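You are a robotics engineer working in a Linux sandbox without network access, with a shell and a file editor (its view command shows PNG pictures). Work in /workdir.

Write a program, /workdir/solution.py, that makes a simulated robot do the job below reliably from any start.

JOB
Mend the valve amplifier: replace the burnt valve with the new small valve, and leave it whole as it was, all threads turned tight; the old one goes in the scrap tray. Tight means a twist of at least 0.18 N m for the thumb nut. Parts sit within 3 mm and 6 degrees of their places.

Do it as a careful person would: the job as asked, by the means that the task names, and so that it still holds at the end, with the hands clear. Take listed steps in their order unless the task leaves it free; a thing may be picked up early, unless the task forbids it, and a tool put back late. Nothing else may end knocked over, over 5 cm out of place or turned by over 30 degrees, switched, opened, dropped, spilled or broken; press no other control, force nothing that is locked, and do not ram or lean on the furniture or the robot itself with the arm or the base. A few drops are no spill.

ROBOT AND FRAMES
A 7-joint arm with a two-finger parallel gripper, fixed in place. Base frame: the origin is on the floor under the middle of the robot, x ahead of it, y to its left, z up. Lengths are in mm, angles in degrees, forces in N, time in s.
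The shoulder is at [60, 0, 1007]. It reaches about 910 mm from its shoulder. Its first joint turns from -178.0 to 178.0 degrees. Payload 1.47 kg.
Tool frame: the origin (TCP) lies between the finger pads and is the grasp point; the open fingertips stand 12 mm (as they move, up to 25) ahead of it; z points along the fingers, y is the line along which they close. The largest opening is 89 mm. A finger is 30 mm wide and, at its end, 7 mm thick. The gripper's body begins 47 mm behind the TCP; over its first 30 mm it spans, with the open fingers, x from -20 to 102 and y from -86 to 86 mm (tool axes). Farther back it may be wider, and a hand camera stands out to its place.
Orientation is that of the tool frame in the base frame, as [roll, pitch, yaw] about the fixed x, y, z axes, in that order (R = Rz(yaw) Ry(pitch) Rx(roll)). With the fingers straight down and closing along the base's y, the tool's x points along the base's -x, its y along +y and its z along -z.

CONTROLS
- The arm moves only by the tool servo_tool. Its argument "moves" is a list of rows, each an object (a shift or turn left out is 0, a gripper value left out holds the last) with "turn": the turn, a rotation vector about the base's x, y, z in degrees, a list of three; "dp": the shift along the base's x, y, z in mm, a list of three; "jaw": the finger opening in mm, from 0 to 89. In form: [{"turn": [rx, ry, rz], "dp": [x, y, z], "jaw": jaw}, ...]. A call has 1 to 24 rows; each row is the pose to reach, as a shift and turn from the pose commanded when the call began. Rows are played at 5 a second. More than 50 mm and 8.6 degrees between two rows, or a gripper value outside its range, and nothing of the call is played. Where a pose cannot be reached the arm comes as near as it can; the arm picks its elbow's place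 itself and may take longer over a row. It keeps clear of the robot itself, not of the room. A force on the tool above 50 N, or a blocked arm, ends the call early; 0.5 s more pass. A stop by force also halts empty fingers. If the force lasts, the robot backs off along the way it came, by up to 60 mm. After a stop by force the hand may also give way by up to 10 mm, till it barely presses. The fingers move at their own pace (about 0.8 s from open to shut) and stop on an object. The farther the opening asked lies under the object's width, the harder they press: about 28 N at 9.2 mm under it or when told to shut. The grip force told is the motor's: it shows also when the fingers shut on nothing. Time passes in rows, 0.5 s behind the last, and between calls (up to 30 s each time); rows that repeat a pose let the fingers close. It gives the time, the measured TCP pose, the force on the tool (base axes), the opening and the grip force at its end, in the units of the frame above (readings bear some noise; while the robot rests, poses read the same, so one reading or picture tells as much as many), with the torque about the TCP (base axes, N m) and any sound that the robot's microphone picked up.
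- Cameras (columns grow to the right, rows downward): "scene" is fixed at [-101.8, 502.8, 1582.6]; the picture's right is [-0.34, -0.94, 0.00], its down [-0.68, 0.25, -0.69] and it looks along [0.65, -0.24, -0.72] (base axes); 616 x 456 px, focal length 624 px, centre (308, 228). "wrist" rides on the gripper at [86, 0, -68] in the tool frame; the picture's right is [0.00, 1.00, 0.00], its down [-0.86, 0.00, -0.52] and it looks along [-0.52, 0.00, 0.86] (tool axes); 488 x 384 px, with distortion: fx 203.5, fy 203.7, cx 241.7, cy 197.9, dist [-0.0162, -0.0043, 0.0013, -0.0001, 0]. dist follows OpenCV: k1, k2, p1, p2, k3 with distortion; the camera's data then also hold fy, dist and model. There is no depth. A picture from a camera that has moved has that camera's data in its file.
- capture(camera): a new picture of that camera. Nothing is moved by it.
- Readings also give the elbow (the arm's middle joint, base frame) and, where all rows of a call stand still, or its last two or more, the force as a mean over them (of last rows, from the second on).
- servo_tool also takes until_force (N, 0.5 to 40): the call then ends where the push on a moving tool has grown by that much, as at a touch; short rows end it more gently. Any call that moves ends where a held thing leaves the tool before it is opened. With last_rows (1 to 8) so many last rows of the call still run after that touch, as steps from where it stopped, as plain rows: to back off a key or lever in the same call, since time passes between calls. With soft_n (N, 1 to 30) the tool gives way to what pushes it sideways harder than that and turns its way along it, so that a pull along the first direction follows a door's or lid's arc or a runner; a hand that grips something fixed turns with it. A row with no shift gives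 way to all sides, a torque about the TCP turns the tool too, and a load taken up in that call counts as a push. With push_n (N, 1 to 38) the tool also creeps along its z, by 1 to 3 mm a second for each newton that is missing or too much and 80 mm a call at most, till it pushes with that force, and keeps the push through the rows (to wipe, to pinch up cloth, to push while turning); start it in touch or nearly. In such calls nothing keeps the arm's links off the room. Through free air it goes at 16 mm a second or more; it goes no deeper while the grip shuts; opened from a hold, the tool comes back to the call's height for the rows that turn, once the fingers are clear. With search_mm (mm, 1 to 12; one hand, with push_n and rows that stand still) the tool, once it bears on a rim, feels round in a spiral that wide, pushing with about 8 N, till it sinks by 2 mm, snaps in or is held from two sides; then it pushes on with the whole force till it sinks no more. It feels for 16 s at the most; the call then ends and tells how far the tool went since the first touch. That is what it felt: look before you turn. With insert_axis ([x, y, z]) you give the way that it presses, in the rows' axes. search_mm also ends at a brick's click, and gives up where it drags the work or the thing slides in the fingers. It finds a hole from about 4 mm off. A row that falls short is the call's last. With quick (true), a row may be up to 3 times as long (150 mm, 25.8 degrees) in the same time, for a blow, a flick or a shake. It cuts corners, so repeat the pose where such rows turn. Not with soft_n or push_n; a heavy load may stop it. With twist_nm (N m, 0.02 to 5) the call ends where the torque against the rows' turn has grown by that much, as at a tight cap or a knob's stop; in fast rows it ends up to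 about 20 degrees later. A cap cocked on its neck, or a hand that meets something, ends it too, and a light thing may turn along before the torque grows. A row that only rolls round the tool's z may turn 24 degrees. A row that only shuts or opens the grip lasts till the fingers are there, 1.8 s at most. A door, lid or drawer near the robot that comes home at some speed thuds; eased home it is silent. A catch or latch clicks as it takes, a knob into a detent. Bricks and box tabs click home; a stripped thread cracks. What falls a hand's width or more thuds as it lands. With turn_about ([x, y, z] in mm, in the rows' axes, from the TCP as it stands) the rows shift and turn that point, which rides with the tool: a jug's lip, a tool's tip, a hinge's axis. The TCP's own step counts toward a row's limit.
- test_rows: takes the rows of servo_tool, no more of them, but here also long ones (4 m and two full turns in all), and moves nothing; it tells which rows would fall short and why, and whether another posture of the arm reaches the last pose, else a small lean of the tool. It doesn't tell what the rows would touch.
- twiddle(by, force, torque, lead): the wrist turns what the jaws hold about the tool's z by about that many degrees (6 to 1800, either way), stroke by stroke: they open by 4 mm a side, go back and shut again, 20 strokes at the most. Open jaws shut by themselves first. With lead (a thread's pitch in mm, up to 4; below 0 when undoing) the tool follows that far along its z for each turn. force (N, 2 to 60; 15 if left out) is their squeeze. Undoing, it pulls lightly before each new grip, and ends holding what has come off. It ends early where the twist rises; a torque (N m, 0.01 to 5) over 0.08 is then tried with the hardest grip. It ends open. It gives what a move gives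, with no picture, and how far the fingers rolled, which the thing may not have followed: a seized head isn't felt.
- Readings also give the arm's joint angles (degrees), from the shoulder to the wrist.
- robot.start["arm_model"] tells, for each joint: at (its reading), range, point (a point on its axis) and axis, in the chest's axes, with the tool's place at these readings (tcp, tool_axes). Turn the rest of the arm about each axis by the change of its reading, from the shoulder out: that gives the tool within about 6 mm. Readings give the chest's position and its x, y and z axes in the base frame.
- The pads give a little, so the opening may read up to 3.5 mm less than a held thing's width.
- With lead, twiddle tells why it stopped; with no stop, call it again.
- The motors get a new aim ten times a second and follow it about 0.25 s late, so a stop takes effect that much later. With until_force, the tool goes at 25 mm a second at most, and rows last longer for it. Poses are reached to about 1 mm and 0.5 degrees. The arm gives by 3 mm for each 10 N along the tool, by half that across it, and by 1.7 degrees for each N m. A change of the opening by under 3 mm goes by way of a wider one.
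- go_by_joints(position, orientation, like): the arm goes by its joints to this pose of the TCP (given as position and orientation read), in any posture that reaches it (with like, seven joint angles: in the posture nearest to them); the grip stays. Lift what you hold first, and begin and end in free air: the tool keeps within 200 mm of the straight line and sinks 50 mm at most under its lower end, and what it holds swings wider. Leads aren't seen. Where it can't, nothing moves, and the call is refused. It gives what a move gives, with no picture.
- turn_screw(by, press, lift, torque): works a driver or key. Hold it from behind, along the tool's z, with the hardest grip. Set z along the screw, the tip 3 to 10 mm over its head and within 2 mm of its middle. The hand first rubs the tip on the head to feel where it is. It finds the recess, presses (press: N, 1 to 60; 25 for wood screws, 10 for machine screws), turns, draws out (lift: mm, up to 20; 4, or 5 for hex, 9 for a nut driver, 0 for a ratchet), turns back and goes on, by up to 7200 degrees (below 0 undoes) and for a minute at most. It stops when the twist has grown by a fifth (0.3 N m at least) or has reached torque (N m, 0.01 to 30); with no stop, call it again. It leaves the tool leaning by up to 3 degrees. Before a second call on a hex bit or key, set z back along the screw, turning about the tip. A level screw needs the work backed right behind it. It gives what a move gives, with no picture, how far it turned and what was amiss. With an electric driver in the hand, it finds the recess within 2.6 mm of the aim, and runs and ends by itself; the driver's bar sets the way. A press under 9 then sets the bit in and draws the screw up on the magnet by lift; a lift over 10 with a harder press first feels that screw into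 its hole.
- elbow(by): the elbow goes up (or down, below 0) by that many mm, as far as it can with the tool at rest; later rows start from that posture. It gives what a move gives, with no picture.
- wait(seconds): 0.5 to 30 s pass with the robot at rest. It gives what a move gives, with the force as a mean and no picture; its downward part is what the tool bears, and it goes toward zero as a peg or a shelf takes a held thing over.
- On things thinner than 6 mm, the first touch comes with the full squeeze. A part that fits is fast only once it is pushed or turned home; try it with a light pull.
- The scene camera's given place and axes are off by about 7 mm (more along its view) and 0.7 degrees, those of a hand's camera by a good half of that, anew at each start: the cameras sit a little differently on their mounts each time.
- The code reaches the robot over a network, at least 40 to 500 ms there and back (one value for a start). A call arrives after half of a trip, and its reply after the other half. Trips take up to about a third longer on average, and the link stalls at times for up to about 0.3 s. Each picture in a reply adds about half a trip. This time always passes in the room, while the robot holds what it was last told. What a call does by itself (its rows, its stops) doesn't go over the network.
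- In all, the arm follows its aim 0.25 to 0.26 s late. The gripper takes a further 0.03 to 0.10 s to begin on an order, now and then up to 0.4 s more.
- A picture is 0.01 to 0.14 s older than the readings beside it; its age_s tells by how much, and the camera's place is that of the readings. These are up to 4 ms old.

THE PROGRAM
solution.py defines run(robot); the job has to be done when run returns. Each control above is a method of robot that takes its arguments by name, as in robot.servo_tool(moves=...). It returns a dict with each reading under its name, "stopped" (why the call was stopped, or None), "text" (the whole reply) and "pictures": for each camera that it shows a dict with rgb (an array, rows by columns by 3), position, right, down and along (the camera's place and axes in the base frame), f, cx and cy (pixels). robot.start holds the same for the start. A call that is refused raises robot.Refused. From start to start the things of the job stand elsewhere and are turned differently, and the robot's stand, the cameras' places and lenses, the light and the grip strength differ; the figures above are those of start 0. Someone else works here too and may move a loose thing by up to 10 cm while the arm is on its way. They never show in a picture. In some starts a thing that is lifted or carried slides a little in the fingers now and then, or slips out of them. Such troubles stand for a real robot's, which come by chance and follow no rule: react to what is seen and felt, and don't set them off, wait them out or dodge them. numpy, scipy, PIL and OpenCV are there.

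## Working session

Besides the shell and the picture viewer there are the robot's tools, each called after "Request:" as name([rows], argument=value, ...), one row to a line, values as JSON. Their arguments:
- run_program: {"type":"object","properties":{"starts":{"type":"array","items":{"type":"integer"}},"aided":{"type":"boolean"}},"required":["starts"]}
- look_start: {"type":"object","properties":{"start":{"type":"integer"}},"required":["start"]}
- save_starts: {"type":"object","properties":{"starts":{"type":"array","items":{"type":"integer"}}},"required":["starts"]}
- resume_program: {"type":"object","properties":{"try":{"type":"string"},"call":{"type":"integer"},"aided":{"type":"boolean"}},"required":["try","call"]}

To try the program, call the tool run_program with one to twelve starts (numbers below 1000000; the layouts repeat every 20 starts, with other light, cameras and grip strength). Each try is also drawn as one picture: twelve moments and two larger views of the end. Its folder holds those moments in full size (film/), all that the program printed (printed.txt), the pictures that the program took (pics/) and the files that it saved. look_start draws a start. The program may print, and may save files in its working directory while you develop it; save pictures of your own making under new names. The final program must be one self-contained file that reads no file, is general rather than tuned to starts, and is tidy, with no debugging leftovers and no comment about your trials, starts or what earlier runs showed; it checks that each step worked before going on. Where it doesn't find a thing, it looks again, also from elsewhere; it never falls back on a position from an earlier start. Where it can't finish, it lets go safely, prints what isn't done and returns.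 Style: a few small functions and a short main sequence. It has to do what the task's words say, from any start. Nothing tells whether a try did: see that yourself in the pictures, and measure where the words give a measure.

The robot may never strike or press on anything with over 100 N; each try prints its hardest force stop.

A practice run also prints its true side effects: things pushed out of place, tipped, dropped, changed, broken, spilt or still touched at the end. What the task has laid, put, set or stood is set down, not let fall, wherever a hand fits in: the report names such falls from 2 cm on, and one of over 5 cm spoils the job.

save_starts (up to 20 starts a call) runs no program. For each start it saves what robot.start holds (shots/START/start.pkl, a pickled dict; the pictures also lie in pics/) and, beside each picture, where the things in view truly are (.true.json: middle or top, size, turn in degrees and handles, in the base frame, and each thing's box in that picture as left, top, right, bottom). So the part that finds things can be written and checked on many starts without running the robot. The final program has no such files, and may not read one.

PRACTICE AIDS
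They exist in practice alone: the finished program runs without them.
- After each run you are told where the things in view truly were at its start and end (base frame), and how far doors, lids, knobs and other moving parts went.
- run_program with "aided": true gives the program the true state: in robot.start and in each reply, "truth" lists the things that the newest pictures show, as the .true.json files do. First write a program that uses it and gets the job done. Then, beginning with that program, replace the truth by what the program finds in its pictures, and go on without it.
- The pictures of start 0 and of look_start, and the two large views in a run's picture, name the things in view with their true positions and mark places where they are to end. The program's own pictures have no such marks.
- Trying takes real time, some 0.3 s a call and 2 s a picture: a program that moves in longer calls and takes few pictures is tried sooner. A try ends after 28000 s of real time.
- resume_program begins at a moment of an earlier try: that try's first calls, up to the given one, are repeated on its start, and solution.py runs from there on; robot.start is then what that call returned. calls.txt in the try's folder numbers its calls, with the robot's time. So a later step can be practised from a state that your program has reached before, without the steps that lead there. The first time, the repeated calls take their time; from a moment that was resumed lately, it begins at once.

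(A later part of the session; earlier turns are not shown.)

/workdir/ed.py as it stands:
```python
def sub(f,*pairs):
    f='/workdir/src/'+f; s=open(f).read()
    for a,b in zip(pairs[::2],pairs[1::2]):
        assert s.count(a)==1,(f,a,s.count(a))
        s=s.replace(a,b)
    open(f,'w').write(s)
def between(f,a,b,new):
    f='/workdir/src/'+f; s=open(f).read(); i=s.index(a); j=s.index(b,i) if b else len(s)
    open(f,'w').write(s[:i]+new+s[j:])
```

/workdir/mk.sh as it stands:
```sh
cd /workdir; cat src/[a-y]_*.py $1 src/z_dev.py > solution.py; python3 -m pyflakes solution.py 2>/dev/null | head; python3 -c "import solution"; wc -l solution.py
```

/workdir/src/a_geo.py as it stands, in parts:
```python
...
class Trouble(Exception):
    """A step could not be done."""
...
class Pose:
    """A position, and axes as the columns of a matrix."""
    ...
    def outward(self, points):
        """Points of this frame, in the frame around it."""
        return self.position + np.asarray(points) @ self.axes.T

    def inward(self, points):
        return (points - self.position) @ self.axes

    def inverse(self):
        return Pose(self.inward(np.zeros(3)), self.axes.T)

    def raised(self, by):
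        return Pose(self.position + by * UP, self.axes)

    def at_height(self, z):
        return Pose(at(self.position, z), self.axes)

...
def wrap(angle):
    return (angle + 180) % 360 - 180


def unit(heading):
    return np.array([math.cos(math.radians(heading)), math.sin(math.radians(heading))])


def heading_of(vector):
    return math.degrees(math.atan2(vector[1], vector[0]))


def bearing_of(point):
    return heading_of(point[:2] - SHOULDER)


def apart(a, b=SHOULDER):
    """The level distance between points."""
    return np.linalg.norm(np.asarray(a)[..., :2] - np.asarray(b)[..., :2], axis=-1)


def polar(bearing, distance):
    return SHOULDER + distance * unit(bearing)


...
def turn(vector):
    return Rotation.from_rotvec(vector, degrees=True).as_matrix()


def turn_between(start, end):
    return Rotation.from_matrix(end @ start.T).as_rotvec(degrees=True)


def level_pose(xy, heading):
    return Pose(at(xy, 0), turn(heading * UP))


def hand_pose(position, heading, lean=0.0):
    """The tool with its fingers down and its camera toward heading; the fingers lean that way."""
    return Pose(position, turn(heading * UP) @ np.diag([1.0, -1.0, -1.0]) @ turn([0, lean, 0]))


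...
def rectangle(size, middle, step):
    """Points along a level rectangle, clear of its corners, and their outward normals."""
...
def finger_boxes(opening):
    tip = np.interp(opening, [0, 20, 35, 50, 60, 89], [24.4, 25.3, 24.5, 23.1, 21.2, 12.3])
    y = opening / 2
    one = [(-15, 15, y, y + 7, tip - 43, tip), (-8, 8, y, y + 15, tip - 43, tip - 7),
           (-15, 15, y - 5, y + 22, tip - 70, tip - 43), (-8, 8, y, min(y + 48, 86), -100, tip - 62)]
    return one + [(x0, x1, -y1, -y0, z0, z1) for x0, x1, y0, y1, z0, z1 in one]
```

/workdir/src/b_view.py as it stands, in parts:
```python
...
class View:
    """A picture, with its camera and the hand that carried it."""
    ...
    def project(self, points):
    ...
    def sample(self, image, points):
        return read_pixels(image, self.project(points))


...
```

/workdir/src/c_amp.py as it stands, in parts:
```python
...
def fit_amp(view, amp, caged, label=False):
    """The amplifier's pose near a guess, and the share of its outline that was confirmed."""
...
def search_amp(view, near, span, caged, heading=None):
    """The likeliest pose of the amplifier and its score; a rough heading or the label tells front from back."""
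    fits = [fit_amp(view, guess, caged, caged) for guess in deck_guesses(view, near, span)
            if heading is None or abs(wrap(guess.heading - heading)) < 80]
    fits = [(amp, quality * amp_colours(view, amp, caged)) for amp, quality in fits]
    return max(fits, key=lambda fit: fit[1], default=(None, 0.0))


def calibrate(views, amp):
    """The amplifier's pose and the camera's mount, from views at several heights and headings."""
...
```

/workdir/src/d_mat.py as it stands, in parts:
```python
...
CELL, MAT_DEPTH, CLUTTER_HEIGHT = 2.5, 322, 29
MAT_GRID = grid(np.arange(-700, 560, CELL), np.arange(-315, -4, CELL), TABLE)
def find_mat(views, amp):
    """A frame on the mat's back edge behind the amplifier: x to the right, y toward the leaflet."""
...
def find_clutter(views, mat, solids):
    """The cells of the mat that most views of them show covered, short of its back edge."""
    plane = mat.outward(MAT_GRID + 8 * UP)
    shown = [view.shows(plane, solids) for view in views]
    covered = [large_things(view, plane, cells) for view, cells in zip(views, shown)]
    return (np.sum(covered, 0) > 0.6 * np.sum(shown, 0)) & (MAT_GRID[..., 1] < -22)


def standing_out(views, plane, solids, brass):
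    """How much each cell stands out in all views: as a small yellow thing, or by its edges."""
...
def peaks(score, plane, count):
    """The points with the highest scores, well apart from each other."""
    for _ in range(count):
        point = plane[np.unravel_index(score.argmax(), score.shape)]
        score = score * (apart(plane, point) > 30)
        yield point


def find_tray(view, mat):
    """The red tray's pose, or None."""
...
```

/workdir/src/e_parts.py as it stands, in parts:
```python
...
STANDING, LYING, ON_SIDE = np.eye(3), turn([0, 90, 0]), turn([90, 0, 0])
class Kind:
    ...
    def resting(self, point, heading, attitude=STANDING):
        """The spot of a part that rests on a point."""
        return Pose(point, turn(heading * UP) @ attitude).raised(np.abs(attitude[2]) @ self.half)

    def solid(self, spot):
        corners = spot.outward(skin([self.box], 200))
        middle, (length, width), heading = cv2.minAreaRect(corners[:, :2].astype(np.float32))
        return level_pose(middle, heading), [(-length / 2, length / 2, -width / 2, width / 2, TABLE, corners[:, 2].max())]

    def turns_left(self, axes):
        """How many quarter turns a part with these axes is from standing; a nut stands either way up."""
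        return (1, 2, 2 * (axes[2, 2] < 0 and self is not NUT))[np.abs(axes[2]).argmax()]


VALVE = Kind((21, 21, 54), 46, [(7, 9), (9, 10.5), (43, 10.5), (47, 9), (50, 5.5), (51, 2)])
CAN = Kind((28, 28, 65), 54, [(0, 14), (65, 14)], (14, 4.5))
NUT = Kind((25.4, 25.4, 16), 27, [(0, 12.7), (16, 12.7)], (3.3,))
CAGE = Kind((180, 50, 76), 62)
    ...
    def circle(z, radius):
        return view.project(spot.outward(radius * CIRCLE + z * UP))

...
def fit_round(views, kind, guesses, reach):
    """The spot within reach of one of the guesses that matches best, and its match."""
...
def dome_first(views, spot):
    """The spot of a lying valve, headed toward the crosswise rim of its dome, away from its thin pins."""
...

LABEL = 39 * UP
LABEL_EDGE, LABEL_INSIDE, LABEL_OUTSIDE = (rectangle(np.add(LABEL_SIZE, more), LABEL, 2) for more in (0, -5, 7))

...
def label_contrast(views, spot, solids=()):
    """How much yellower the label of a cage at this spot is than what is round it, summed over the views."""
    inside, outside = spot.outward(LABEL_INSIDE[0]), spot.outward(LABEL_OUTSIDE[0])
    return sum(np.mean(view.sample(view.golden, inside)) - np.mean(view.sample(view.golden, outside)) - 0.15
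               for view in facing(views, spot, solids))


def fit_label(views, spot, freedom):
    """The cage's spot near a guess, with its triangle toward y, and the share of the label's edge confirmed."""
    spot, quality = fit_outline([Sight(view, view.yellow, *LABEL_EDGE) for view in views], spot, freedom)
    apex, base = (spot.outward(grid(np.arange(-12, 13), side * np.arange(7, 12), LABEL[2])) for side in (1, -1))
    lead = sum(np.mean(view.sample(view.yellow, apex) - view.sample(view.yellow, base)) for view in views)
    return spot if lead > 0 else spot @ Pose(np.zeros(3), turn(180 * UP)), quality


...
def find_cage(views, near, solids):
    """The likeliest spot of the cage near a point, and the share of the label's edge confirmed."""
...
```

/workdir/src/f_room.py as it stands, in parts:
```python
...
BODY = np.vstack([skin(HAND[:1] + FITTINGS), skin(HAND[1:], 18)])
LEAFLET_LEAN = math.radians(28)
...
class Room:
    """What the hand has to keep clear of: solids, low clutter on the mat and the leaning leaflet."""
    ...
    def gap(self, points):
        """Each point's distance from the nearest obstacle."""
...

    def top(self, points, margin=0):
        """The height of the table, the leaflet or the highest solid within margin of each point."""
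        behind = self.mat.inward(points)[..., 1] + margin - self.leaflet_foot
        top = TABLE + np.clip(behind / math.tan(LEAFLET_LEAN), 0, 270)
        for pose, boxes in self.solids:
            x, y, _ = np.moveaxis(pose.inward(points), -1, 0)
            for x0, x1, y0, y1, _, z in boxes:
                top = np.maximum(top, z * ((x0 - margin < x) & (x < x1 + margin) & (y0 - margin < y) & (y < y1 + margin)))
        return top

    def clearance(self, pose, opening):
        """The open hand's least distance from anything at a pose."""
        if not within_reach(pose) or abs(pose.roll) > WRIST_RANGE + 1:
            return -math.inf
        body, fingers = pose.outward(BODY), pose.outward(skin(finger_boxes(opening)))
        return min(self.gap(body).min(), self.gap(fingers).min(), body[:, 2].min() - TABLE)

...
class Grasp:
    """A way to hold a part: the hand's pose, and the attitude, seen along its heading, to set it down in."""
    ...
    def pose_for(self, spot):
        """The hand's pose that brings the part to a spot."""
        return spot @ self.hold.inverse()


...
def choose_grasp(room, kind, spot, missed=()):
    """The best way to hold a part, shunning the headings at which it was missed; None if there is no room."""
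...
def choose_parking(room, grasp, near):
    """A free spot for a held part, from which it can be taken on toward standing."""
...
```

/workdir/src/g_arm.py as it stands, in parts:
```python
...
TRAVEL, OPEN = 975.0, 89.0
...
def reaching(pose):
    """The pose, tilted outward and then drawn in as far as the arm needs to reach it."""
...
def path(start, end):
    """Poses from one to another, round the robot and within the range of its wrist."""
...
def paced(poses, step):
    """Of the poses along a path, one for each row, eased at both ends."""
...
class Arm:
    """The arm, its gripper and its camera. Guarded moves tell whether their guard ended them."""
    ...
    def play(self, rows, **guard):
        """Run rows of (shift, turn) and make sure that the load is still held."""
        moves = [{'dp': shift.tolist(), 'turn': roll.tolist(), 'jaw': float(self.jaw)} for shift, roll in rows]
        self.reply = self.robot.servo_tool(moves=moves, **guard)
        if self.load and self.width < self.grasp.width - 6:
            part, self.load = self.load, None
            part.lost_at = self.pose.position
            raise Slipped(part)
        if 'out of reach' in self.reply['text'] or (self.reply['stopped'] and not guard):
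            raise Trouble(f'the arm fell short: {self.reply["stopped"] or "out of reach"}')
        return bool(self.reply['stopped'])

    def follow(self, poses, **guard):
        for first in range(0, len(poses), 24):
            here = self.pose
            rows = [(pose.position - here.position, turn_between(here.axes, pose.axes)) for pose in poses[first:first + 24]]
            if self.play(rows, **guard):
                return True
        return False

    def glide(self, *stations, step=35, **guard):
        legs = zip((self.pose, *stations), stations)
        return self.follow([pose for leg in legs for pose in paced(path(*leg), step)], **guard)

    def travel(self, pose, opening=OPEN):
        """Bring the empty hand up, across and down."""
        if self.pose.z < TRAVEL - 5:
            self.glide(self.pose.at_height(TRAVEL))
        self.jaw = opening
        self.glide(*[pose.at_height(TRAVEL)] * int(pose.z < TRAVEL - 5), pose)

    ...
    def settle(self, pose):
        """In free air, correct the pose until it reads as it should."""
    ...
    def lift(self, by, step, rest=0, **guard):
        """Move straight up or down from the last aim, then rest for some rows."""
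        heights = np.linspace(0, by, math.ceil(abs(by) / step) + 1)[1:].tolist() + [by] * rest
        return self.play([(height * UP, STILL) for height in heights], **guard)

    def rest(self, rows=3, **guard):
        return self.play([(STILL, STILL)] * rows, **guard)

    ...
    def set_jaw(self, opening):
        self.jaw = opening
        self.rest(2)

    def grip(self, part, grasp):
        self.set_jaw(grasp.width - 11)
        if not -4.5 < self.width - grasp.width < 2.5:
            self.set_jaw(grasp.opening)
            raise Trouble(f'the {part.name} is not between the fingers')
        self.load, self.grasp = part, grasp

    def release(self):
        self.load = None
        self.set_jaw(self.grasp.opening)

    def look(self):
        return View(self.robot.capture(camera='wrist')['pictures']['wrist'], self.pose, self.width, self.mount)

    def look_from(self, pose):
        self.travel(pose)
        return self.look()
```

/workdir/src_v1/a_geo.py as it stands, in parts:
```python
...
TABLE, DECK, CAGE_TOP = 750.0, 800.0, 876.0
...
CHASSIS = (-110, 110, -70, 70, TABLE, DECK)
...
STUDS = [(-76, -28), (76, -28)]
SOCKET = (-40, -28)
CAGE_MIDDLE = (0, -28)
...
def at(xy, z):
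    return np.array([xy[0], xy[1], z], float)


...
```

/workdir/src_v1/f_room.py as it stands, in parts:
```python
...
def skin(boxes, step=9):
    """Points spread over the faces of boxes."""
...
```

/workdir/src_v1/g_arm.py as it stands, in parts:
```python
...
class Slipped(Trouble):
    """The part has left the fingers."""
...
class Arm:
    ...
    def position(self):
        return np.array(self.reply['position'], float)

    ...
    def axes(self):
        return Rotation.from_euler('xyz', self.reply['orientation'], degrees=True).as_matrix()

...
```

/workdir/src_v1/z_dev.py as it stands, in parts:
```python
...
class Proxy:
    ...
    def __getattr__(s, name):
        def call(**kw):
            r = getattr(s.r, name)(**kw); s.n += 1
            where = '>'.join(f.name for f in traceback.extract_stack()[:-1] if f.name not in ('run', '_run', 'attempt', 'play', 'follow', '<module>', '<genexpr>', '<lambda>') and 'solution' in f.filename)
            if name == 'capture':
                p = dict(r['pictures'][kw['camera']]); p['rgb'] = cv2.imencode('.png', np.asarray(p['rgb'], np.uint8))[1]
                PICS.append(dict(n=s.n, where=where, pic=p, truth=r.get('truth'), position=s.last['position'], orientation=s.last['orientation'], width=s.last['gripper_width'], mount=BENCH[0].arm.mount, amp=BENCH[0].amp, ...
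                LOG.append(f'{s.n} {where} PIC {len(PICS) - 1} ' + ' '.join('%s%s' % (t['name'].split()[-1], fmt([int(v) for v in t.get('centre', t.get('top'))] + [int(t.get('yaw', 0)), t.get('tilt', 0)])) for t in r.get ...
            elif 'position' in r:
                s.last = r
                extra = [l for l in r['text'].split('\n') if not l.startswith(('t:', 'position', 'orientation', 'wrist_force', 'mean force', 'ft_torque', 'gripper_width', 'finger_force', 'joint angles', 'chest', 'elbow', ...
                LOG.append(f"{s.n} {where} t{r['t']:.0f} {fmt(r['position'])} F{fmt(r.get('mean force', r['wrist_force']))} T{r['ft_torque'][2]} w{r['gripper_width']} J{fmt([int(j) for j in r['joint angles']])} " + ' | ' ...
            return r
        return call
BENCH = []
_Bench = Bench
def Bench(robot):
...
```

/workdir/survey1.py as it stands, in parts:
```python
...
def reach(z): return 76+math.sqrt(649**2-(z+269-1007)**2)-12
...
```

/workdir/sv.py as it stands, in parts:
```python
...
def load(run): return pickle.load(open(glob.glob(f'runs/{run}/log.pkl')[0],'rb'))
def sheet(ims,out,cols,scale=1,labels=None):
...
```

```bash
cd /workdir && cat > src/h_bench.py <<'E'


# ---------------------------------------------------------------- looking over the bench

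class Part:
    """A part, where its foot sits on the amplifier, the force that seats it and what is known of where it is."""

    def __init__(self, name, kind, seat, force, fitted=True):
        self.name, self.kind, self.seat, self.force, self.fitted = name, kind, seat, force, fitted
        self.spot = self.lost_at = None
        self.missed = []


class Bench:
    """The arm, and what it has seen of the amplifier, the mat, the tray and the parts."""

    def __init__(self, robot):
        self.arm = Arm(robot)
        self.amp = self.mat = self.tray = None
        self.clutter, self.bumps = np.zeros(MAT_GRID.shape[:2], bool), []
        self.nuts = [Part('thumb nut', NUT, at(stud, CAGE_TOP), 7) for stud in STUDS]
        self.cage = Part('cage', CAGE, at(CAGE_MIDDLE, DECK), 7)
        self.can = Part('shield can', CAN, at(SOCKET, DECK), 9)
        self.old = Part('burnt valve', VALVE, at(SOCKET, DECK + 5), 13)
        self.new = Part('new valve', VALVE, at(SOCKET, DECK + 5), 13, fitted=False)
        self.parts = [*self.nuts, self.cage, self.can, self.old, self.new]

    def home(self, part):
        return self.amp @ part.kind.resting(part.seat, 0)

    def known(self, but=None):
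        """The kinds and spots of the parts that are not held or lost."""
        spots = [(part.kind, self.home(part) if part.fitted else part.spot) for part in self.parts if part is not but]
        return [(kind, spot) for kind, spot in spots if spot]

    def solids(self, but=None):
        return [(self.amp, [CHASSIS] + FIXTURES)] + [kind.solid(spot) for kind, spot in self.known(but)] + self.bumps

    def room(self, but=None):
        """The obstacles but for one part; the leaflet's foot can only lie behind that part."""
        behind = self.mat.inward(but.spot.position)[1] + 25 if but and but.spot else -math.inf
        return Room(self.mat, self.clutter, self.solids(but), max(behind, -8))


def overview(bench, bearing):
    """A picture of the bench from high up."""
    arm = bench.arm
    (arm.travel if bench.amp else arm.swing)(hand_pose(at(polar(bearing, 480), 1140), bearing, 20))
    return arm.look()


def find_amp(bench, bearing):
    """Scan round from a bearing until the amplifier is seen straight ahead; give that picture."""
    caged = bench.cage.fitted
    for aim in bearing + np.array([0, 30, -30, 60, -60, 100, -100, 140, -140]):
        for _ in range(3 * (abs(aim) < 170)):
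            view = overview(bench, aim)
            amp, score = search_amp(view, polar(aim, 520), 300, caged, None if caged else bench.amp.heading)
            note('find_amp', aim, score)
            if score < 0.3:
                break
            if score > 0.55 and abs(bearing_of(amp.position) - aim) < 10:
                bench.amp = amp
                return view
            aim = bearing_of(amp.position)
    raise Trouble('the amplifier is not to be seen')


def survey(bench):
    """Find the amplifier, calibrate the hand's camera on it and find the mat and the tray."""
    arm, scene = bench.arm, bench.arm.robot.start['pictures']['scene']
    eye, along = np.array(scene['position']), np.array(scene['along'])
    views = [find_amp(bench, bearing_of(eye + along * (DECK - eye[2]) / along[2]))]
    middle = bench.home(bench.cage).position
    for height, roll in ((1060, 0), (TRAVEL, -80), (TRAVEL, 0), (TRAVEL, 80)):
        views.append(arm.look_from(hand_pose(at(middle, height), bearing_of(middle) + roll)))
    bench.amp, arm.mount = calibrate(views, bench.amp)
    bench.mat = find_mat(views, bench.amp)
    bench.tray = find_tray(views[0], bench.mat)


def check_amp(bench):
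    """Measure the amplifier's pose anew, with the camera over its front edge."""
    for _ in range(3):
        view = bench.arm.look_from(bench.amp @ hand_pose((0, -118, TRAVEL), 90, 20))
        amp, quality = fit_amp(view, bench.amp, bench.cage.fitted)
        note('amp', amp.position - bench.amp.position, amp.heading - bench.amp.heading, quality)
        if quality > 0.75:
            bench.amp = amp
            return
        find_amp(bench, bearing_of(bench.amp.position))
    raise Trouble('the amplifier is not seen well enough')


def check_tray(bench):
    """Measure the tray's pose from above, and look for it afar if it is not there."""
    for aside in (0, -25, 25, -50, 50):
        if bench.tray:
            bench.tray = find_tray(bench.arm.look_from(over(bench.tray.position, TRAVEL)), bench.mat)
            if bench.tray:
                return
        bench.tray = find_tray(overview(bench, bearing_of(bench.amp.position) + aside), bench.mat)
    raise Trouble('the scrap tray is not to be seen')


def over(point, height, roll=0, lean=0):
    """A pose to look from, over a point or as near to it as the arm comes with ease."""
    bearing = bearing_of(point)
    return hand_pose(at(polar(bearing, np.clip(apart(point), 280, 740)), height), bearing + roll, lean)


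def sweep(bench):
    """Pictures all along the mat; they renew the map of its clutter."""
    views = [bench.arm.look_from(over(bench.mat.outward((x, -90, 0)), 1000, 0, 12)) for x in (200, 20, -160, -340)]
    bench.clutter = find_clutter(views, bench.mat, bench.solids())
    return views


def views_around(bench, point):
    """Slanting pictures of a point from four sides."""
    room, views = bench.room(), []
    for roll in (-125, -45, 45, 125):
        heading = bearing_of(point) + roll
        points = [point[:2] + distance * unit(heading) for distance in (115, 60, 0)]
        poses = [over(p, 1000, wrap(heading - bearing_of(p))) for p in points]
        free = [pose for pose in poses if room.gap(reaching(pose).outward(BODY)).min() > 40]
        views.append(bench.arm.look_from((free or poses[-1:])[0]))
    return views


def close_views(bench, point):
    """Pictures of a point from close above, from two sides."""
    arm, room = bench.arm, bench.room()
    for rolls in ((0, -70), (0, 70), (50, 110), (-50, -110), (-100, 100)):
        poses = [over(point, max(925, point[2] + 100), roll) for roll in rolls]
        if all(room.gap(reaching(pose).outward(BODY)).min() > 15 for pose in poses):
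            break
    first = arm.look_from(poses[0])
    arm.glide(poses[1])
    return [first, arm.look()]


def side_view(bench, spot):
    """A picture across a lying part, from as close as there is room."""
    room = bench.room()
    for height, side in itertools.product((850, 875, 900), (90, -90)):
        pose = hand_pose(at(spot.position, height), heading_of(spot.axes[:, 2]) + side)
        if room.clearance(pose, OPEN) > 12:
            return [bench.arm.look_from(pose)]
    return []


def inspect_round(bench, kind, near):
    """Look closely for a round part near a point; give its spot, or None."""
    room = bench.room()
    for _ in range(2):
        point = at(near, room.top(at(near, 0)))
        views = close_views(bench, point)
        guesses = [kind.resting(point, 0), *(kind.resting(point, heading, LYING) for heading in range(0, 360, 15))]
        spot, match = fit_round(views, kind, guesses, 24)
        note('inspect', point, spot.position, heading_of(spot.axes[:, 2]) if kind.turns_left(spot.axes) else 'up', match)
        near = spot.position
        if match < 0.4 or room.top(near) > spot.z:
            return None
        if apart(point, near) < 15:
            break
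    if kind is VALVE and kind.turns_left(spot.axes):
        views += side_view(bench, spot)
        spot = dome_first(views, fit_round(views, kind, [spot, Pose(near, turn(180 * UP) @ spot.axes)], 3)[0])
    return spot


def inspect_cage(bench, near):
    """Look for the cage from all round a point; give its spot, or None."""
    for _ in range(3):
        spot, quality = find_cage(views_around(bench, near), near, bench.solids())
        note('cage', near, spot.position, spot.heading, spot.axes[2], quality)
        if quality < 0.5:
            return None
        if apart(near, spot.position) < 50:
            return spot if quality > 0.7 else None
        near = spot.position
    return None


def promising(bench, kind, views, near, count):
    """The points, on the mat or on what stands there, where the views most suggest a round part."""
    plane = bench.mat.outward(MAT_GRID)
    plane[..., 2] = bench.room().top(plane) + 10
    score = standing_out(views, plane, bench.solids(), kind is NUT) * (apart(plane) < 830)
    for _, spot in bench.known():
        score *= apart(plane, spot.position) > 28
    return peaks(score if near is None else score / (1 + (apart(plane, near) / 200) ** 2), plane, count)


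def places_to_look(bench, kind, near):
    """Where a part was last, then round about there, then all over the mat."""
    if near is not None:
        yield near
    if kind is CAGE:
        yield from sorted(bench.mat.outward([(x, -160, 0) for x in (-360, -180, 0, 180)]), key=lambda p: apart(p, near))
        return
    if near is not None:
        yield from promising(bench, kind, views_around(bench, near), near, 3)
    yield from promising(bench, kind, sweep(bench), near, 6)


def locate(bench, part):
    """Make sure of where a loose part is."""
    if part.spot:
        part.spot, part.lost_at = None, part.spot.position
    for point in places_to_look(bench, part.kind, part.lost_at):
        part.spot = inspect_cage(bench, point) if part.kind is CAGE else inspect_round(bench, part.kind, point)
        if part.spot:
            part.lost_at = None
            return
    raise Trouble(f'the {part.name} is not to be found')


def hold_by_label(arm, hold):
    """How the upright cage sits between the fingers, or None if its label is not about where it should be."""
    views = [arm.look()]
    guesses = [arm.pose @ Pose(drop * UP) @ hold for drop in range(-9, 22, 3)]
    spot, quality = fit_label(views, max(guesses, key=lambda spot: label_contrast(views, spot)), IN_HAND)
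    seen = arm.pose.inverse() @ spot
    note('hold', seen.position, turn_between(hold.axes, seen.axes), quality)
    pitch = turn_between(hold.axes, seen.axes) * (0, 1, 0)
    return Pose(seen.position * (1, 0, 1), turn(pitch) @ hold.axes) if quality > 0.6 else None
E
cat > src/i_hands.py <<'E'


# ---------------------------------------------------------------- taking and setting down

STROKE, PITCH, TIGHT = 238.0, 1.0, 0.2


def home_heading(bench, part, turning):
    """The hand's heading at a part's home: along the amplifier, or for a nut at the start of a stroke."""
    bearing = bearing_of(bench.home(part).position)
    if part.kind is NUT:
        return bearing - turning * STROKE / 2
    return min(bench.amp.heading, bench.amp.heading + 180, key=lambda heading: abs(wrap(heading - bearing)))


def home_grasp(bench, part):
    heading, home = home_heading(bench, part, 1), bench.home(part)
    spot = home if part.kind is CAGE else Pose(home.position, turn(heading * UP))
    pose = hand_pose(spot.raised(part.kind.grip - part.kind.half[2]).position, heading)
    return Grasp(part.kind, spot, pose, turn(-heading * UP) @ spot.axes)


def close_on(arm, part, grasp):
    """Bring the open fingers down round a part and shut them on it."""
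    part.missed.append(grasp.pose.heading)
    arm.travel(grasp.pose.at_height(TRAVEL), grasp.opening)
    if not arm.glide(grasp.pose.raised(40), grasp.pose, step=10, until_force=6):
        arm.settle(grasp.pose)
    if arm.pose.z > grasp.pose.z + 4:
        raise Trouble(f'the fingers met something over the {part.name}')
    if part.kind is CAGE and grasp.upright and not hold_by_label(arm, grasp.hold):
        raise Trouble('the cage is not where it was seen')
    arm.grip(part, grasp)
    part.spot, part.lost_at, part.missed = None, None, []


def take(bench, part):
    """Get a part into the fingers, free to be lifted."""
    if part.fitted:
        check_amp(bench)
        grasp = home_grasp(bench, part)
    else:
        locate(bench, part)
        grasp = choose_grasp(bench.room(part), part.kind, part.spot, part.missed)
        if not grasp:
            raise Trouble(f'there is no room for the fingers round the {part.name}')
    note('grasp', part.name, grasp.pose.position, grasp.pose.roll, grasp.pose.axes[2, 2], grasp.opening, grasp.upright)
    close_on(bench.arm, part, grasp)
    if part.fitted and part.kind is NUT:
        unscrew(bench.arm, part)
    part.fitted = False


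def take_upright(bench, part):
    """Take a part so that it hangs upright, setting it down in between as often as it needs turning."""
    for _ in range(5):
        take(bench, part)
        if bench.arm.grasp.upright:
            return
        park(bench)
    raise Trouble(f'the {part.name} does not stay upright')


def held_spot(arm):
    """Where the held part is; the cage's label shows how far it has slid."""
    if arm.load.kind is CAGE and arm.grasp.upright:
        arm.grasp.hold = hold_by_label(arm, arm.grasp.hold) or arm.grasp.hold
    return arm.pose @ arm.grasp.hold


def carry(bench, target):
    """Draw the held part up and bring it over a pose, no higher than the things on the way call for."""
    arm, part, room = bench.arm, bench.arm.load, bench.room()
    if arm.lift(18, 2, until_force=1.7 * part.force):
        part.fitted = True
        raise Trouble(f'the {part.name} does not come up')
    points = np.vstack([BODY, skin(finger_boxes(arm.width)), arm.grasp.hold.outward(skin([part.kind.box]))])
    poses = path(arm.pose, target)
    needed = np.array([pose.z + room.lacking(pose.outward(points)) for pose in poses])
    needed[0] = max(needed[0], arm.pose.z)
    way = np.cumsum([0] + [apart(a.position, b.position) + abs(a.roll - b.roll) for a, b in zip(poses, poses[1:])])
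    heights = (needed - np.abs(way - way[:, None])).max(1)
    if arm.glide(arm.pose.at_height(heights[0]), step=10, until_force=10):
        raise Trouble(f'the {part.name} catches on something')
    arm.follow(paced([pose.at_height(height) for pose, height in zip(poses, heights)], 20))


def lower(bench, spot, force):
    """Bring the held part down on a spot until it bears; tell how far from the spot it came to rest."""
    arm = bench.arm
    carry(bench, arm.grasp.pose_for(spot))
    held_spot(arm)
    above = arm.grasp.pose_for(spot).raised(24)
    if not arm.glide(above.at_height(arm.pose.z), above, step=10, until_force=4):
        arm.settle(above)
        if not arm.lift(-35, 1.5, until_force=force):
            raise Trouble(f'nothing took the weight of the {arm.load.name}')
    miss = held_spot(arm).position - spot.position
    note('down', arm.load.name, miss)
    return miss


def let_go(arm):
    """Ease off the push, open the fingers and rise clear."""
    arm.rest()
    arm.lift(np.clip(0.4 * (arm.push - 1), 0.1, 8), 4)
    arm.release()
    arm.glide(arm.pose.raised(40), step=12)


def set_down(bench, spot):
    part = bench.arm.load
    if lower(bench, spot, 2.5)[2] > 14:
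        bench.bumps.append(part.kind.solid(spot))
        raise Trouble(f'something is in the way of the {part.name}')
    part.spot = spot
    let_go(bench.arm)


def park(bench):
    """Set the held part down on the mat."""
    spot = choose_parking(bench.room(), bench.arm.grasp, bench.arm.pose.position)
    note('park', spot.position, bench.mat.inward(spot.position)[:2], spot.axes[2])
    set_down(bench, spot)


def press_home(bench, part, height=0):
    """Put a part on its seat, or that high over it, feeling for the way in if it stops short."""
    arm = bench.arm
    check_amp(bench)
    take_upright(bench, part)
    spot = bench.home(part).raised(height)
    if part.kind is not CAGE:
        spot.axes = turn(home_heading(bench, part, -1) * UP) @ arm.grasp.attitude
    miss = lower(bench, spot, part.force)
    if miss[2] > 2.5:
        arm.rest(push_n=part.force, search_mm=4)
        miss = held_spot(arm).position - spot.position
        note('searched', miss)
    if abs(miss[2]) > 3 or np.linalg.norm(miss[:2]) > 5:
        raise Trouble(f'the {part.name} does not go home')


# ---------------------------------------------------------------- turning the thumb nuts

def holds_fast(arm):
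    """Whether a light pull meets resistance; if so, it is let off again."""
    before = arm.pose.z
    arm.lift(4, 4, rest=2)
    note('pull', arm.push, arm.pose.z - before)
    fast = arm.push < -3.3 or arm.pose.z - before < 1.5
    if fast:
        arm.lift(-4, 4)
    return fast


def regrip(arm, pose):
    """Let go of the nut, turn back to a pose's heading and grip it again."""
    nut = arm.load
    arm.release()
    arm.roll(pose.roll - arm.pose.roll)
    arm.settle(pose.at_height(arm.pose.z))
    arm.grip(nut, arm.grasp)


def unscrew(arm, nut):
    for _ in range(14):
        arm.roll(STROKE, PITCH)
        if not holds_fast(arm):
            return
        regrip(arm, arm.grasp.pose)
    raise Trouble(f'the {nut.name} does not come off')


def run_down(arm, start):
    """Turn the nut down its stud until it meets the cage."""
    turned = 0.0
    for _ in range(14):
        regrip(arm, start)
        stopped = arm.roll(-STROKE, PITCH, twist_nm=0.12)
        turned += start.roll - arm.pose.roll
        note('stroke', stopped, turned, arm.pose.position)
        if stopped and turned > 1450:
            return
    raise Trouble('the thumb nut does not run down')


def tighten(arm, start):
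    """With the hardest grip, turn on in small steps until the twist has stayed above what counts as tight."""
    regrip(arm, start)
    arm.set_jaw(0)
    twists = np.zeros(0)
    while len(twists) < 12 and np.sum(twists > TIGHT) < 4 and not np.any(twists > 1.8 * TIGHT):
        arm.roll(-5)
        twists = np.append(twists, arm.reply['ft_torque'][2])
    note('twist', twists)
    if np.sum(twists > TIGHT) < 2 and twists.max() < 1.8 * TIGHT:
        raise Trouble('the thumb nut does not get tight')


# ---------------------------------------------------------------- the steps of the job

def make_ready(bench, valve):
    """Look over the bench and have the new valve standing within easy reach."""
    if not bench.mat:
        survey(bench)
    locate(bench, valve)
    grasp = choose_grasp(bench.room(valve), valve.kind, valve.spot)
    if not (grasp and grasp.upright):
        take(bench, valve)
        park(bench)


def take_off(bench, part):
    take(bench, part)
    park(bench)


def in_tray(bench, part):
    check_tray(bench)
    return part.spot and np.all(np.abs(bench.tray.inward(part.spot.position)[:2]) < (50, 40))


def scrap(bench, valve):
    """Pull the burnt valve and set it in the tray."""
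    if not valve.fitted:
        locate(bench, valve)
    if in_tray(bench, valve):
        return
    take_upright(bench, valve)
    room, grasp, floor = bench.room(), bench.arm.grasp, at(bench.tray.position, TABLE + 4)
    spots = [VALVE.resting(floor, bearing_of(floor) + roll, grasp.attitude) for roll in (0, -45, 45, -90, 90)]
    set_down(bench, max(spots, key=lambda spot: min(room.gap(grasp.pose_for(spot).outward(BODY)).min(), 15)))
    if not in_tray(bench, valve):
        raise Trouble('the burnt valve is not in the tray')


def fit(bench, part):
    press_home(bench, part)
    part.fitted = True
    let_go(bench.arm)


def screw_on(bench, nut):
    arm = bench.arm
    press_home(bench, nut, 6)
    start = hand_pose(bench.home(nut).position, home_heading(bench, nut, -1))
    arm.roll(-STROKE, PITCH, twist_nm=0.12)
    nut.fitted = holds_fast(arm)
    if not nut.fitted:
        raise Trouble('the thumb nut has not taken the thread')
    run_down(arm, start)
    tighten(arm, start)
    let_go(arm)


def free_hand(bench):
    """Leave a fitted part where it is, set a loose one down, and rise."""
    arm = bench.arm
    if arm.load and arm.load.fitted:
        arm.release()
    if arm.load:
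        park(bench)
    arm.glide(arm.pose.at_height(max(arm.pose.z, TRAVEL)), step=15)


def reconsider(bench, part):
    """A part lost over its home is felt for there first, and looked for if that fails."""
    if part.lost_at is not None:
        part.fitted = not part.fitted and apart(part.lost_at, bench.home(part).position) < 20


def attempt(bench, step, part):
    """Do a step, beginning it anew after trouble; tell whether it was done."""
    for tries in range(6):
        try:
            if tries:
                free_hand(bench)
                reconsider(bench, part)
            step(bench, part)
            return True
        except (Trouble, bench.arm.robot.Refused) as trouble:
            note('TROUBLE', trouble)
            print(f'Trouble: {trouble}.')
    return False


def run(robot):
    bench = Bench(robot)
    steps = [(make_ready, bench.new),
             *[(take_off, part) for part in (*bench.nuts, bench.cage, bench.can)],
             (scrap, bench.old),
             *[(fit, part) for part in (bench.new, bench.can, bench.cage)],
             *[(screw_on, nut) for nut in bench.nuts]]
    while steps and attempt(bench, *steps[0]):
        steps.pop(0)
    attempt(bench, lambda *_: free_hand(bench), bench.new)
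    left = ', '.join(f'{step.__name__.replace("_", " ")} the {part.name}' for step, part in steps)
    print(f'Not done: {left}.' if steps else 'Done.')
E
python3 - <<'E'
import sys; sys.path.insert(0,'/workdir')
from ed import *
sub('g_arm.py',"""            part.lost_at = self.pose.position
            raise Slipped(part)
""","""            part.fitted, part.lost_at = False, self.pose.position
            raise Trouble(f'the {part.name} slipped out of the fingers')
""")
between('f_room.py',"    def top(self","    def clearance",'''    def top(self, points, margin=0):
        """The height of the table or the highest solid within margin of each point."""
        top = TABLE
        for pose, boxes in self.solids:
            x, y, _ = np.moveaxis(pose.inward(points), -1, 0)
            for x0, x1, y0, y1, _, z in boxes:
                top = np.maximum(top, z * ((x0 - margin < x) & (x < x1 + margin) & (y0 - margin < y) & (y < y1 + margin)))
        return top

    def lacking(self, points, margin=20):
        """How far the points have to rise to pass over everything by a margin."""
        leaflet = (self.mat.inward(points)[:, 1] - self.leaflet_foot) / math.tan(LEAFLET_LEAN)
        ground = np.maximum(self.top(points, margin), TABLE + np.clip(leaflet, CLUTTER_HEIGHT, 270))
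        return np.max(ground + margin - points[:, 2])

''')
sub('e_parts.py',"LABEL = 39 * UP\n","LABEL, IN_HAND = 39 * UP, np.array([10, 5, 10, 1, 2, 3])\n")
sub('z_dev.py',"amp=BENCH[0].amp, mat=BENCH[0].mat,","amp=pl(BENCH[0].amp), mat=pl(BENCH[0].mat),","BENCH = []","BENCH = []\ndef pl(p): return p and (*p.position[:2], p.heading)")
E
cat > dev.py <<'E'
import glob,pickle,time,sys
for f in sorted(glob.glob('/workdir/src/[a-y]_*.py')): exec(compile(open(f).read(),f,'exec'))
from sv import sheet
def tool_of(p,o): return Pose(p,Rotation.from_euler('xyz',o,degrees=True).as_matrix())
def mk(l,opening=89): return View(l[1],tool_of(l[3],l[4]),opening,np.zeros(6))
def surveys():
    for d in sorted(glob.glob('runs/01[78]*'),key=lambda d:int(d.split('start')[1])):
        L=pickle.load(open(d+'/log.pkl','rb')); T={}
        for l in L:
            for t in l[2]: T[t['name']]=t
        yield int(d.split('start')[1]),{l[0]:mk(l) for l in L},T
def crop(v,P,half=32,scale=4,gain=1.0):
    uv=v.project(np.array(P,float)); c=cv2.getRectSubPix(v.rgb,(2*half,2*half),tuple(map(float,uv.round())))
    return cv2.resize(np.clip(255*(c*gain/255)**0.7,0,255).astype(np.uint8),None,fx=scale,fy=scale,interpolation=cv2.INTER_CUBIC)
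def note(*a): pass
def pics(run): return pickle.load(open(f'runs/{run}/pics.pkl','rb'))
def runs(prefix): return [d[5:] for d in sorted(glob.glob(f'runs/{prefix}*'),key=lambda d:int(d.split('start')[1]))]
def view_of(e,mount=None):
    p=dict(e['pic']); p['rgb']=cv2.imdecode(p['rgb'],1)
    return View(p,tool_of(e['position'],e['orientation']),e['width'],e['mount'] if mount is None else mount)
def gam(im): return np.clip(255*(np.asarray(im)/255)**0.7,0,255).astype(np.uint8).copy()
def dots(im,px,c=(0,255,0)):
    for q in px: cv2.circle(im,tuple(map(int,np.round(q))),1,c,-1)
def lp(p): return level_pose(p,p[2])
np.set_printoptions(precision=1,suppress=True,linewidth=200)
E
bash mk.sh
cat > u1.py <<'E'
from dev import *
# regression of amp search, calibration and mat
cal=pickle.load(open('cal.pkl','rb'))
for s,V,T in surveys():
    A=T['valve amplifier']; t=time.time()
    amp,sc=search_amp(V['over'],np.array(A['centre'][:2])+(40,-30),300,True)
    vs=[V[k] for k in ('over','high','hover-80','hover0','hover80')]
    a2,m=calibrate(vs,amp); mat=find_mat(vs,a2); tray=find_tray(vs[0],mat)
    print(s,'%.2f'%sc,a2.position[:2]-A['centre'][:2],'%.1f'%wrap(a2.heading-A['yaw']),(a2.position[:2]-cal[s][0][:2]) if s in cal else '',(m-cal[s][1]) if s in cal else '',tray and tray.position[:2]-T['scrap']['top'][:2],'%.0fs'%(time.time()-t))
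E
python3 u1.py
```

```text
1494 solution.py
0 0.96 [ 0.3 -0.3] -0.1 [-0.  0.] [-0.  0.  0.  0.  0. -0.] [-1.2 -1.8] 14s
1 0.99 [-1.3  0.4] 0.3 [ 0. -0.] [-0.  0. -0.  0.  0.  0.] [-0.   1.3] 13s
2 1.00 [0.5 0.5] 0.1 [-0.  0.] [-0.  0. -0. -0.  0. -0.] [1.5 0.1] 14s
3 0.96 [ 0.8 -0.3] -0.2 [ 0. -0.] [ 0. -0.  0. -0. -0.  0.] [1.8 0.6] 13s
4 1.00 [-1.   0.3] 0.6 [-0. -0.] [-0. -0. -0. -0.  0.  0.] [-0.3  1.9] 13s
5 0.93 [0.4 0.4] -0.5 [-0.  0.] [-0. -0.  0.  0.  0. -0.] [0.8 1.4] 13s
6 1.00 [ 0.8 -0.4] 0.3 [-0. -0.] [-0.  0.  0. -0.  0. -0.] [ 1.3 -0.5] 14s
7 0.98 [-0.1 -1.1] 0.4 [-0. -0.] [ 0.  0.  0.  0. -0.  0.] [0.3 0.2] 14s
8 0.98 [-0.6 -0.4] 0.2 [-0.  0.] [-0.  0.  0.  0.  0. -0.] [ 0.1 -0.5] 14s
9 1.00 [-0.2 -0.3] -0.4 [ 0. -0.] [ 0. -0. -0. -0. -0.  0.] [-0.8 -0.1] 13sTraceback (most recent call last):
  File "/workdir/u1.py", line 8, in <module>
    a2,m=calibrate(vs,amp); mat=find_mat(vs,a2); tray=find_tray(vs[0],mat)
         ~~~~~~~~~^^^^^^^^
  File "/workdir/src/c_amp.py", line 88, in calibrate
    raise Trouble('the amplifier is not seen well enough')
dev.Trouble: the amplifier is not seen well enough
```

```bash
cd /workdir && cat > u2.py <<'E'
from dev import *
for s,V,T in surveys():
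    A=T['valve amplifier']; amp=level_pose(A['centre'],A['yaw']); out=[]
    for k in ('over','high','hover-80','hover0','hover80'):
        v=V[k]; a,q=fit_amp(v,amp,True,True)
        l,t=(np.median(v.sample(v.golden,a.outward(rectangle(size,at(CAGE_MIDDLE,CAGE_TOP),3)[0]))) for size in ((32,22),(56,42)))
        out.append('%.2f/%.2f/%.2f'%(q,l,t))
    print(s,*out)
    if s==10: sheet([gam(V[k].rgb) for k in ('over','hover0')]+[np.dstack([np.uint8(255*V[k].golden)]*3) for k in ('over','hover0')],'view/a.png',2)
E
python3 u2.py
```

```text
0 0.96/0.20/0.00 1.00/0.74/0.00 0.90/0.76/0.00 0.91/0.88/0.00 0.94/0.83/0.00
1 0.99/0.61/0.00 1.00/0.72/0.00 0.95/0.76/0.00 1.00/0.78/0.00 1.00/0.83/0.00
2 1.00/0.61/0.00 1.00/0.73/0.00 0.76/0.77/0.00 0.87/0.79/0.00 0.93/0.79/0.00
3 0.96/0.15/0.00 1.00/0.70/0.00 1.00/0.77/0.00 0.99/0.74/0.01 1.00/0.87/0.00
4 1.00/0.65/0.00 1.00/0.67/0.00 0.96/0.61/0.01 1.00/0.78/0.00 1.00/0.79/0.04
5 0.93/0.61/0.00 1.00/0.62/0.01 0.98/0.77/0.03 1.00/0.81/0.01 1.00/0.80/0.03
6 1.00/0.62/0.00 1.00/0.76/0.00 0.90/0.74/0.03 0.94/0.67/0.02 0.77/0.73/0.02
7 0.96/0.19/0.00 1.00/0.72/0.00 0.76/0.76/0.01 0.80/0.83/0.00 0.62/0.83/0.00
8 0.96/0.63/0.00 1.00/0.73/0.00 0.95/0.61/0.00 1.00/0.77/0.00 1.00/0.79/0.00
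9 1.00/0.63/0.00 1.00/0.71/0.00 0.87/0.72/0.00 0.74/0.77/0.00 0.93/0.83/0.01
10 0.90/0.00/0.00 0.77/0.63/0.00 0.64/0.68/0.00 0.47/0.78/0.00 0.62/0.74/0.06
11 1.00/0.59/0.00 0.96/0.75/0.00 0.88/0.75/0.01 0.76/0.77/0.01 0.85/0.72/0.05
12 1.00/0.37/0.00 1.00/0.71/0.00 0.82/0.76/0.02 0.99/0.65/0.00 0.87/0.78/0.00
13 1.00/0.07/0.00 0.98/0.68/0.00 0.93/0.76/0.00 0.97/0.77/0.00 0.95/0.83/0.00
14 1.00/0.13/0.00 1.00/0.72/0.00 0.80/0.79/0.00 0.99/0.82/0.00 0.78/0.86/0.00
15 0.99/0.33/0.00 1.00/0.70/0.00 0.76/0.71/0.04 0.86/0.73/0.01 0.77/0.74/0.05
16 1.00/0.56/0.00 0.80/0.73/0.00 0.76/0.58/0.00 0.25/0.80/0.00 0.74/0.72/0.02
17 1.00/0.65/0.00 1.00/0.76/0.00 1.00/0.77/0.02 1.00/0.84/0.00 1.00/0.79/0.04
18 1.00/0.63/0.00 1.00/0.67/0.00 0.84/0.73/0.00 0.99/0.70/0.00 0.90/0.80/0.00
19 1.00/0.67/0.00 0.91/0.64/0.00 0.81/0.68/0.00 0.81/0.68/0.00 0.75/0.82/0.00
24 1.00/0.61/0.00 0.92/0.69/0.00 0.73/0.68/0.00 0.76/0.68/0.00 0.74/0.81/0.01
26 1.00/0.64/0.00 1.00/0.67/0.00 0.80/0.75/0.01 0.73/0.64/0.00 0.73/0.83/0.01
```

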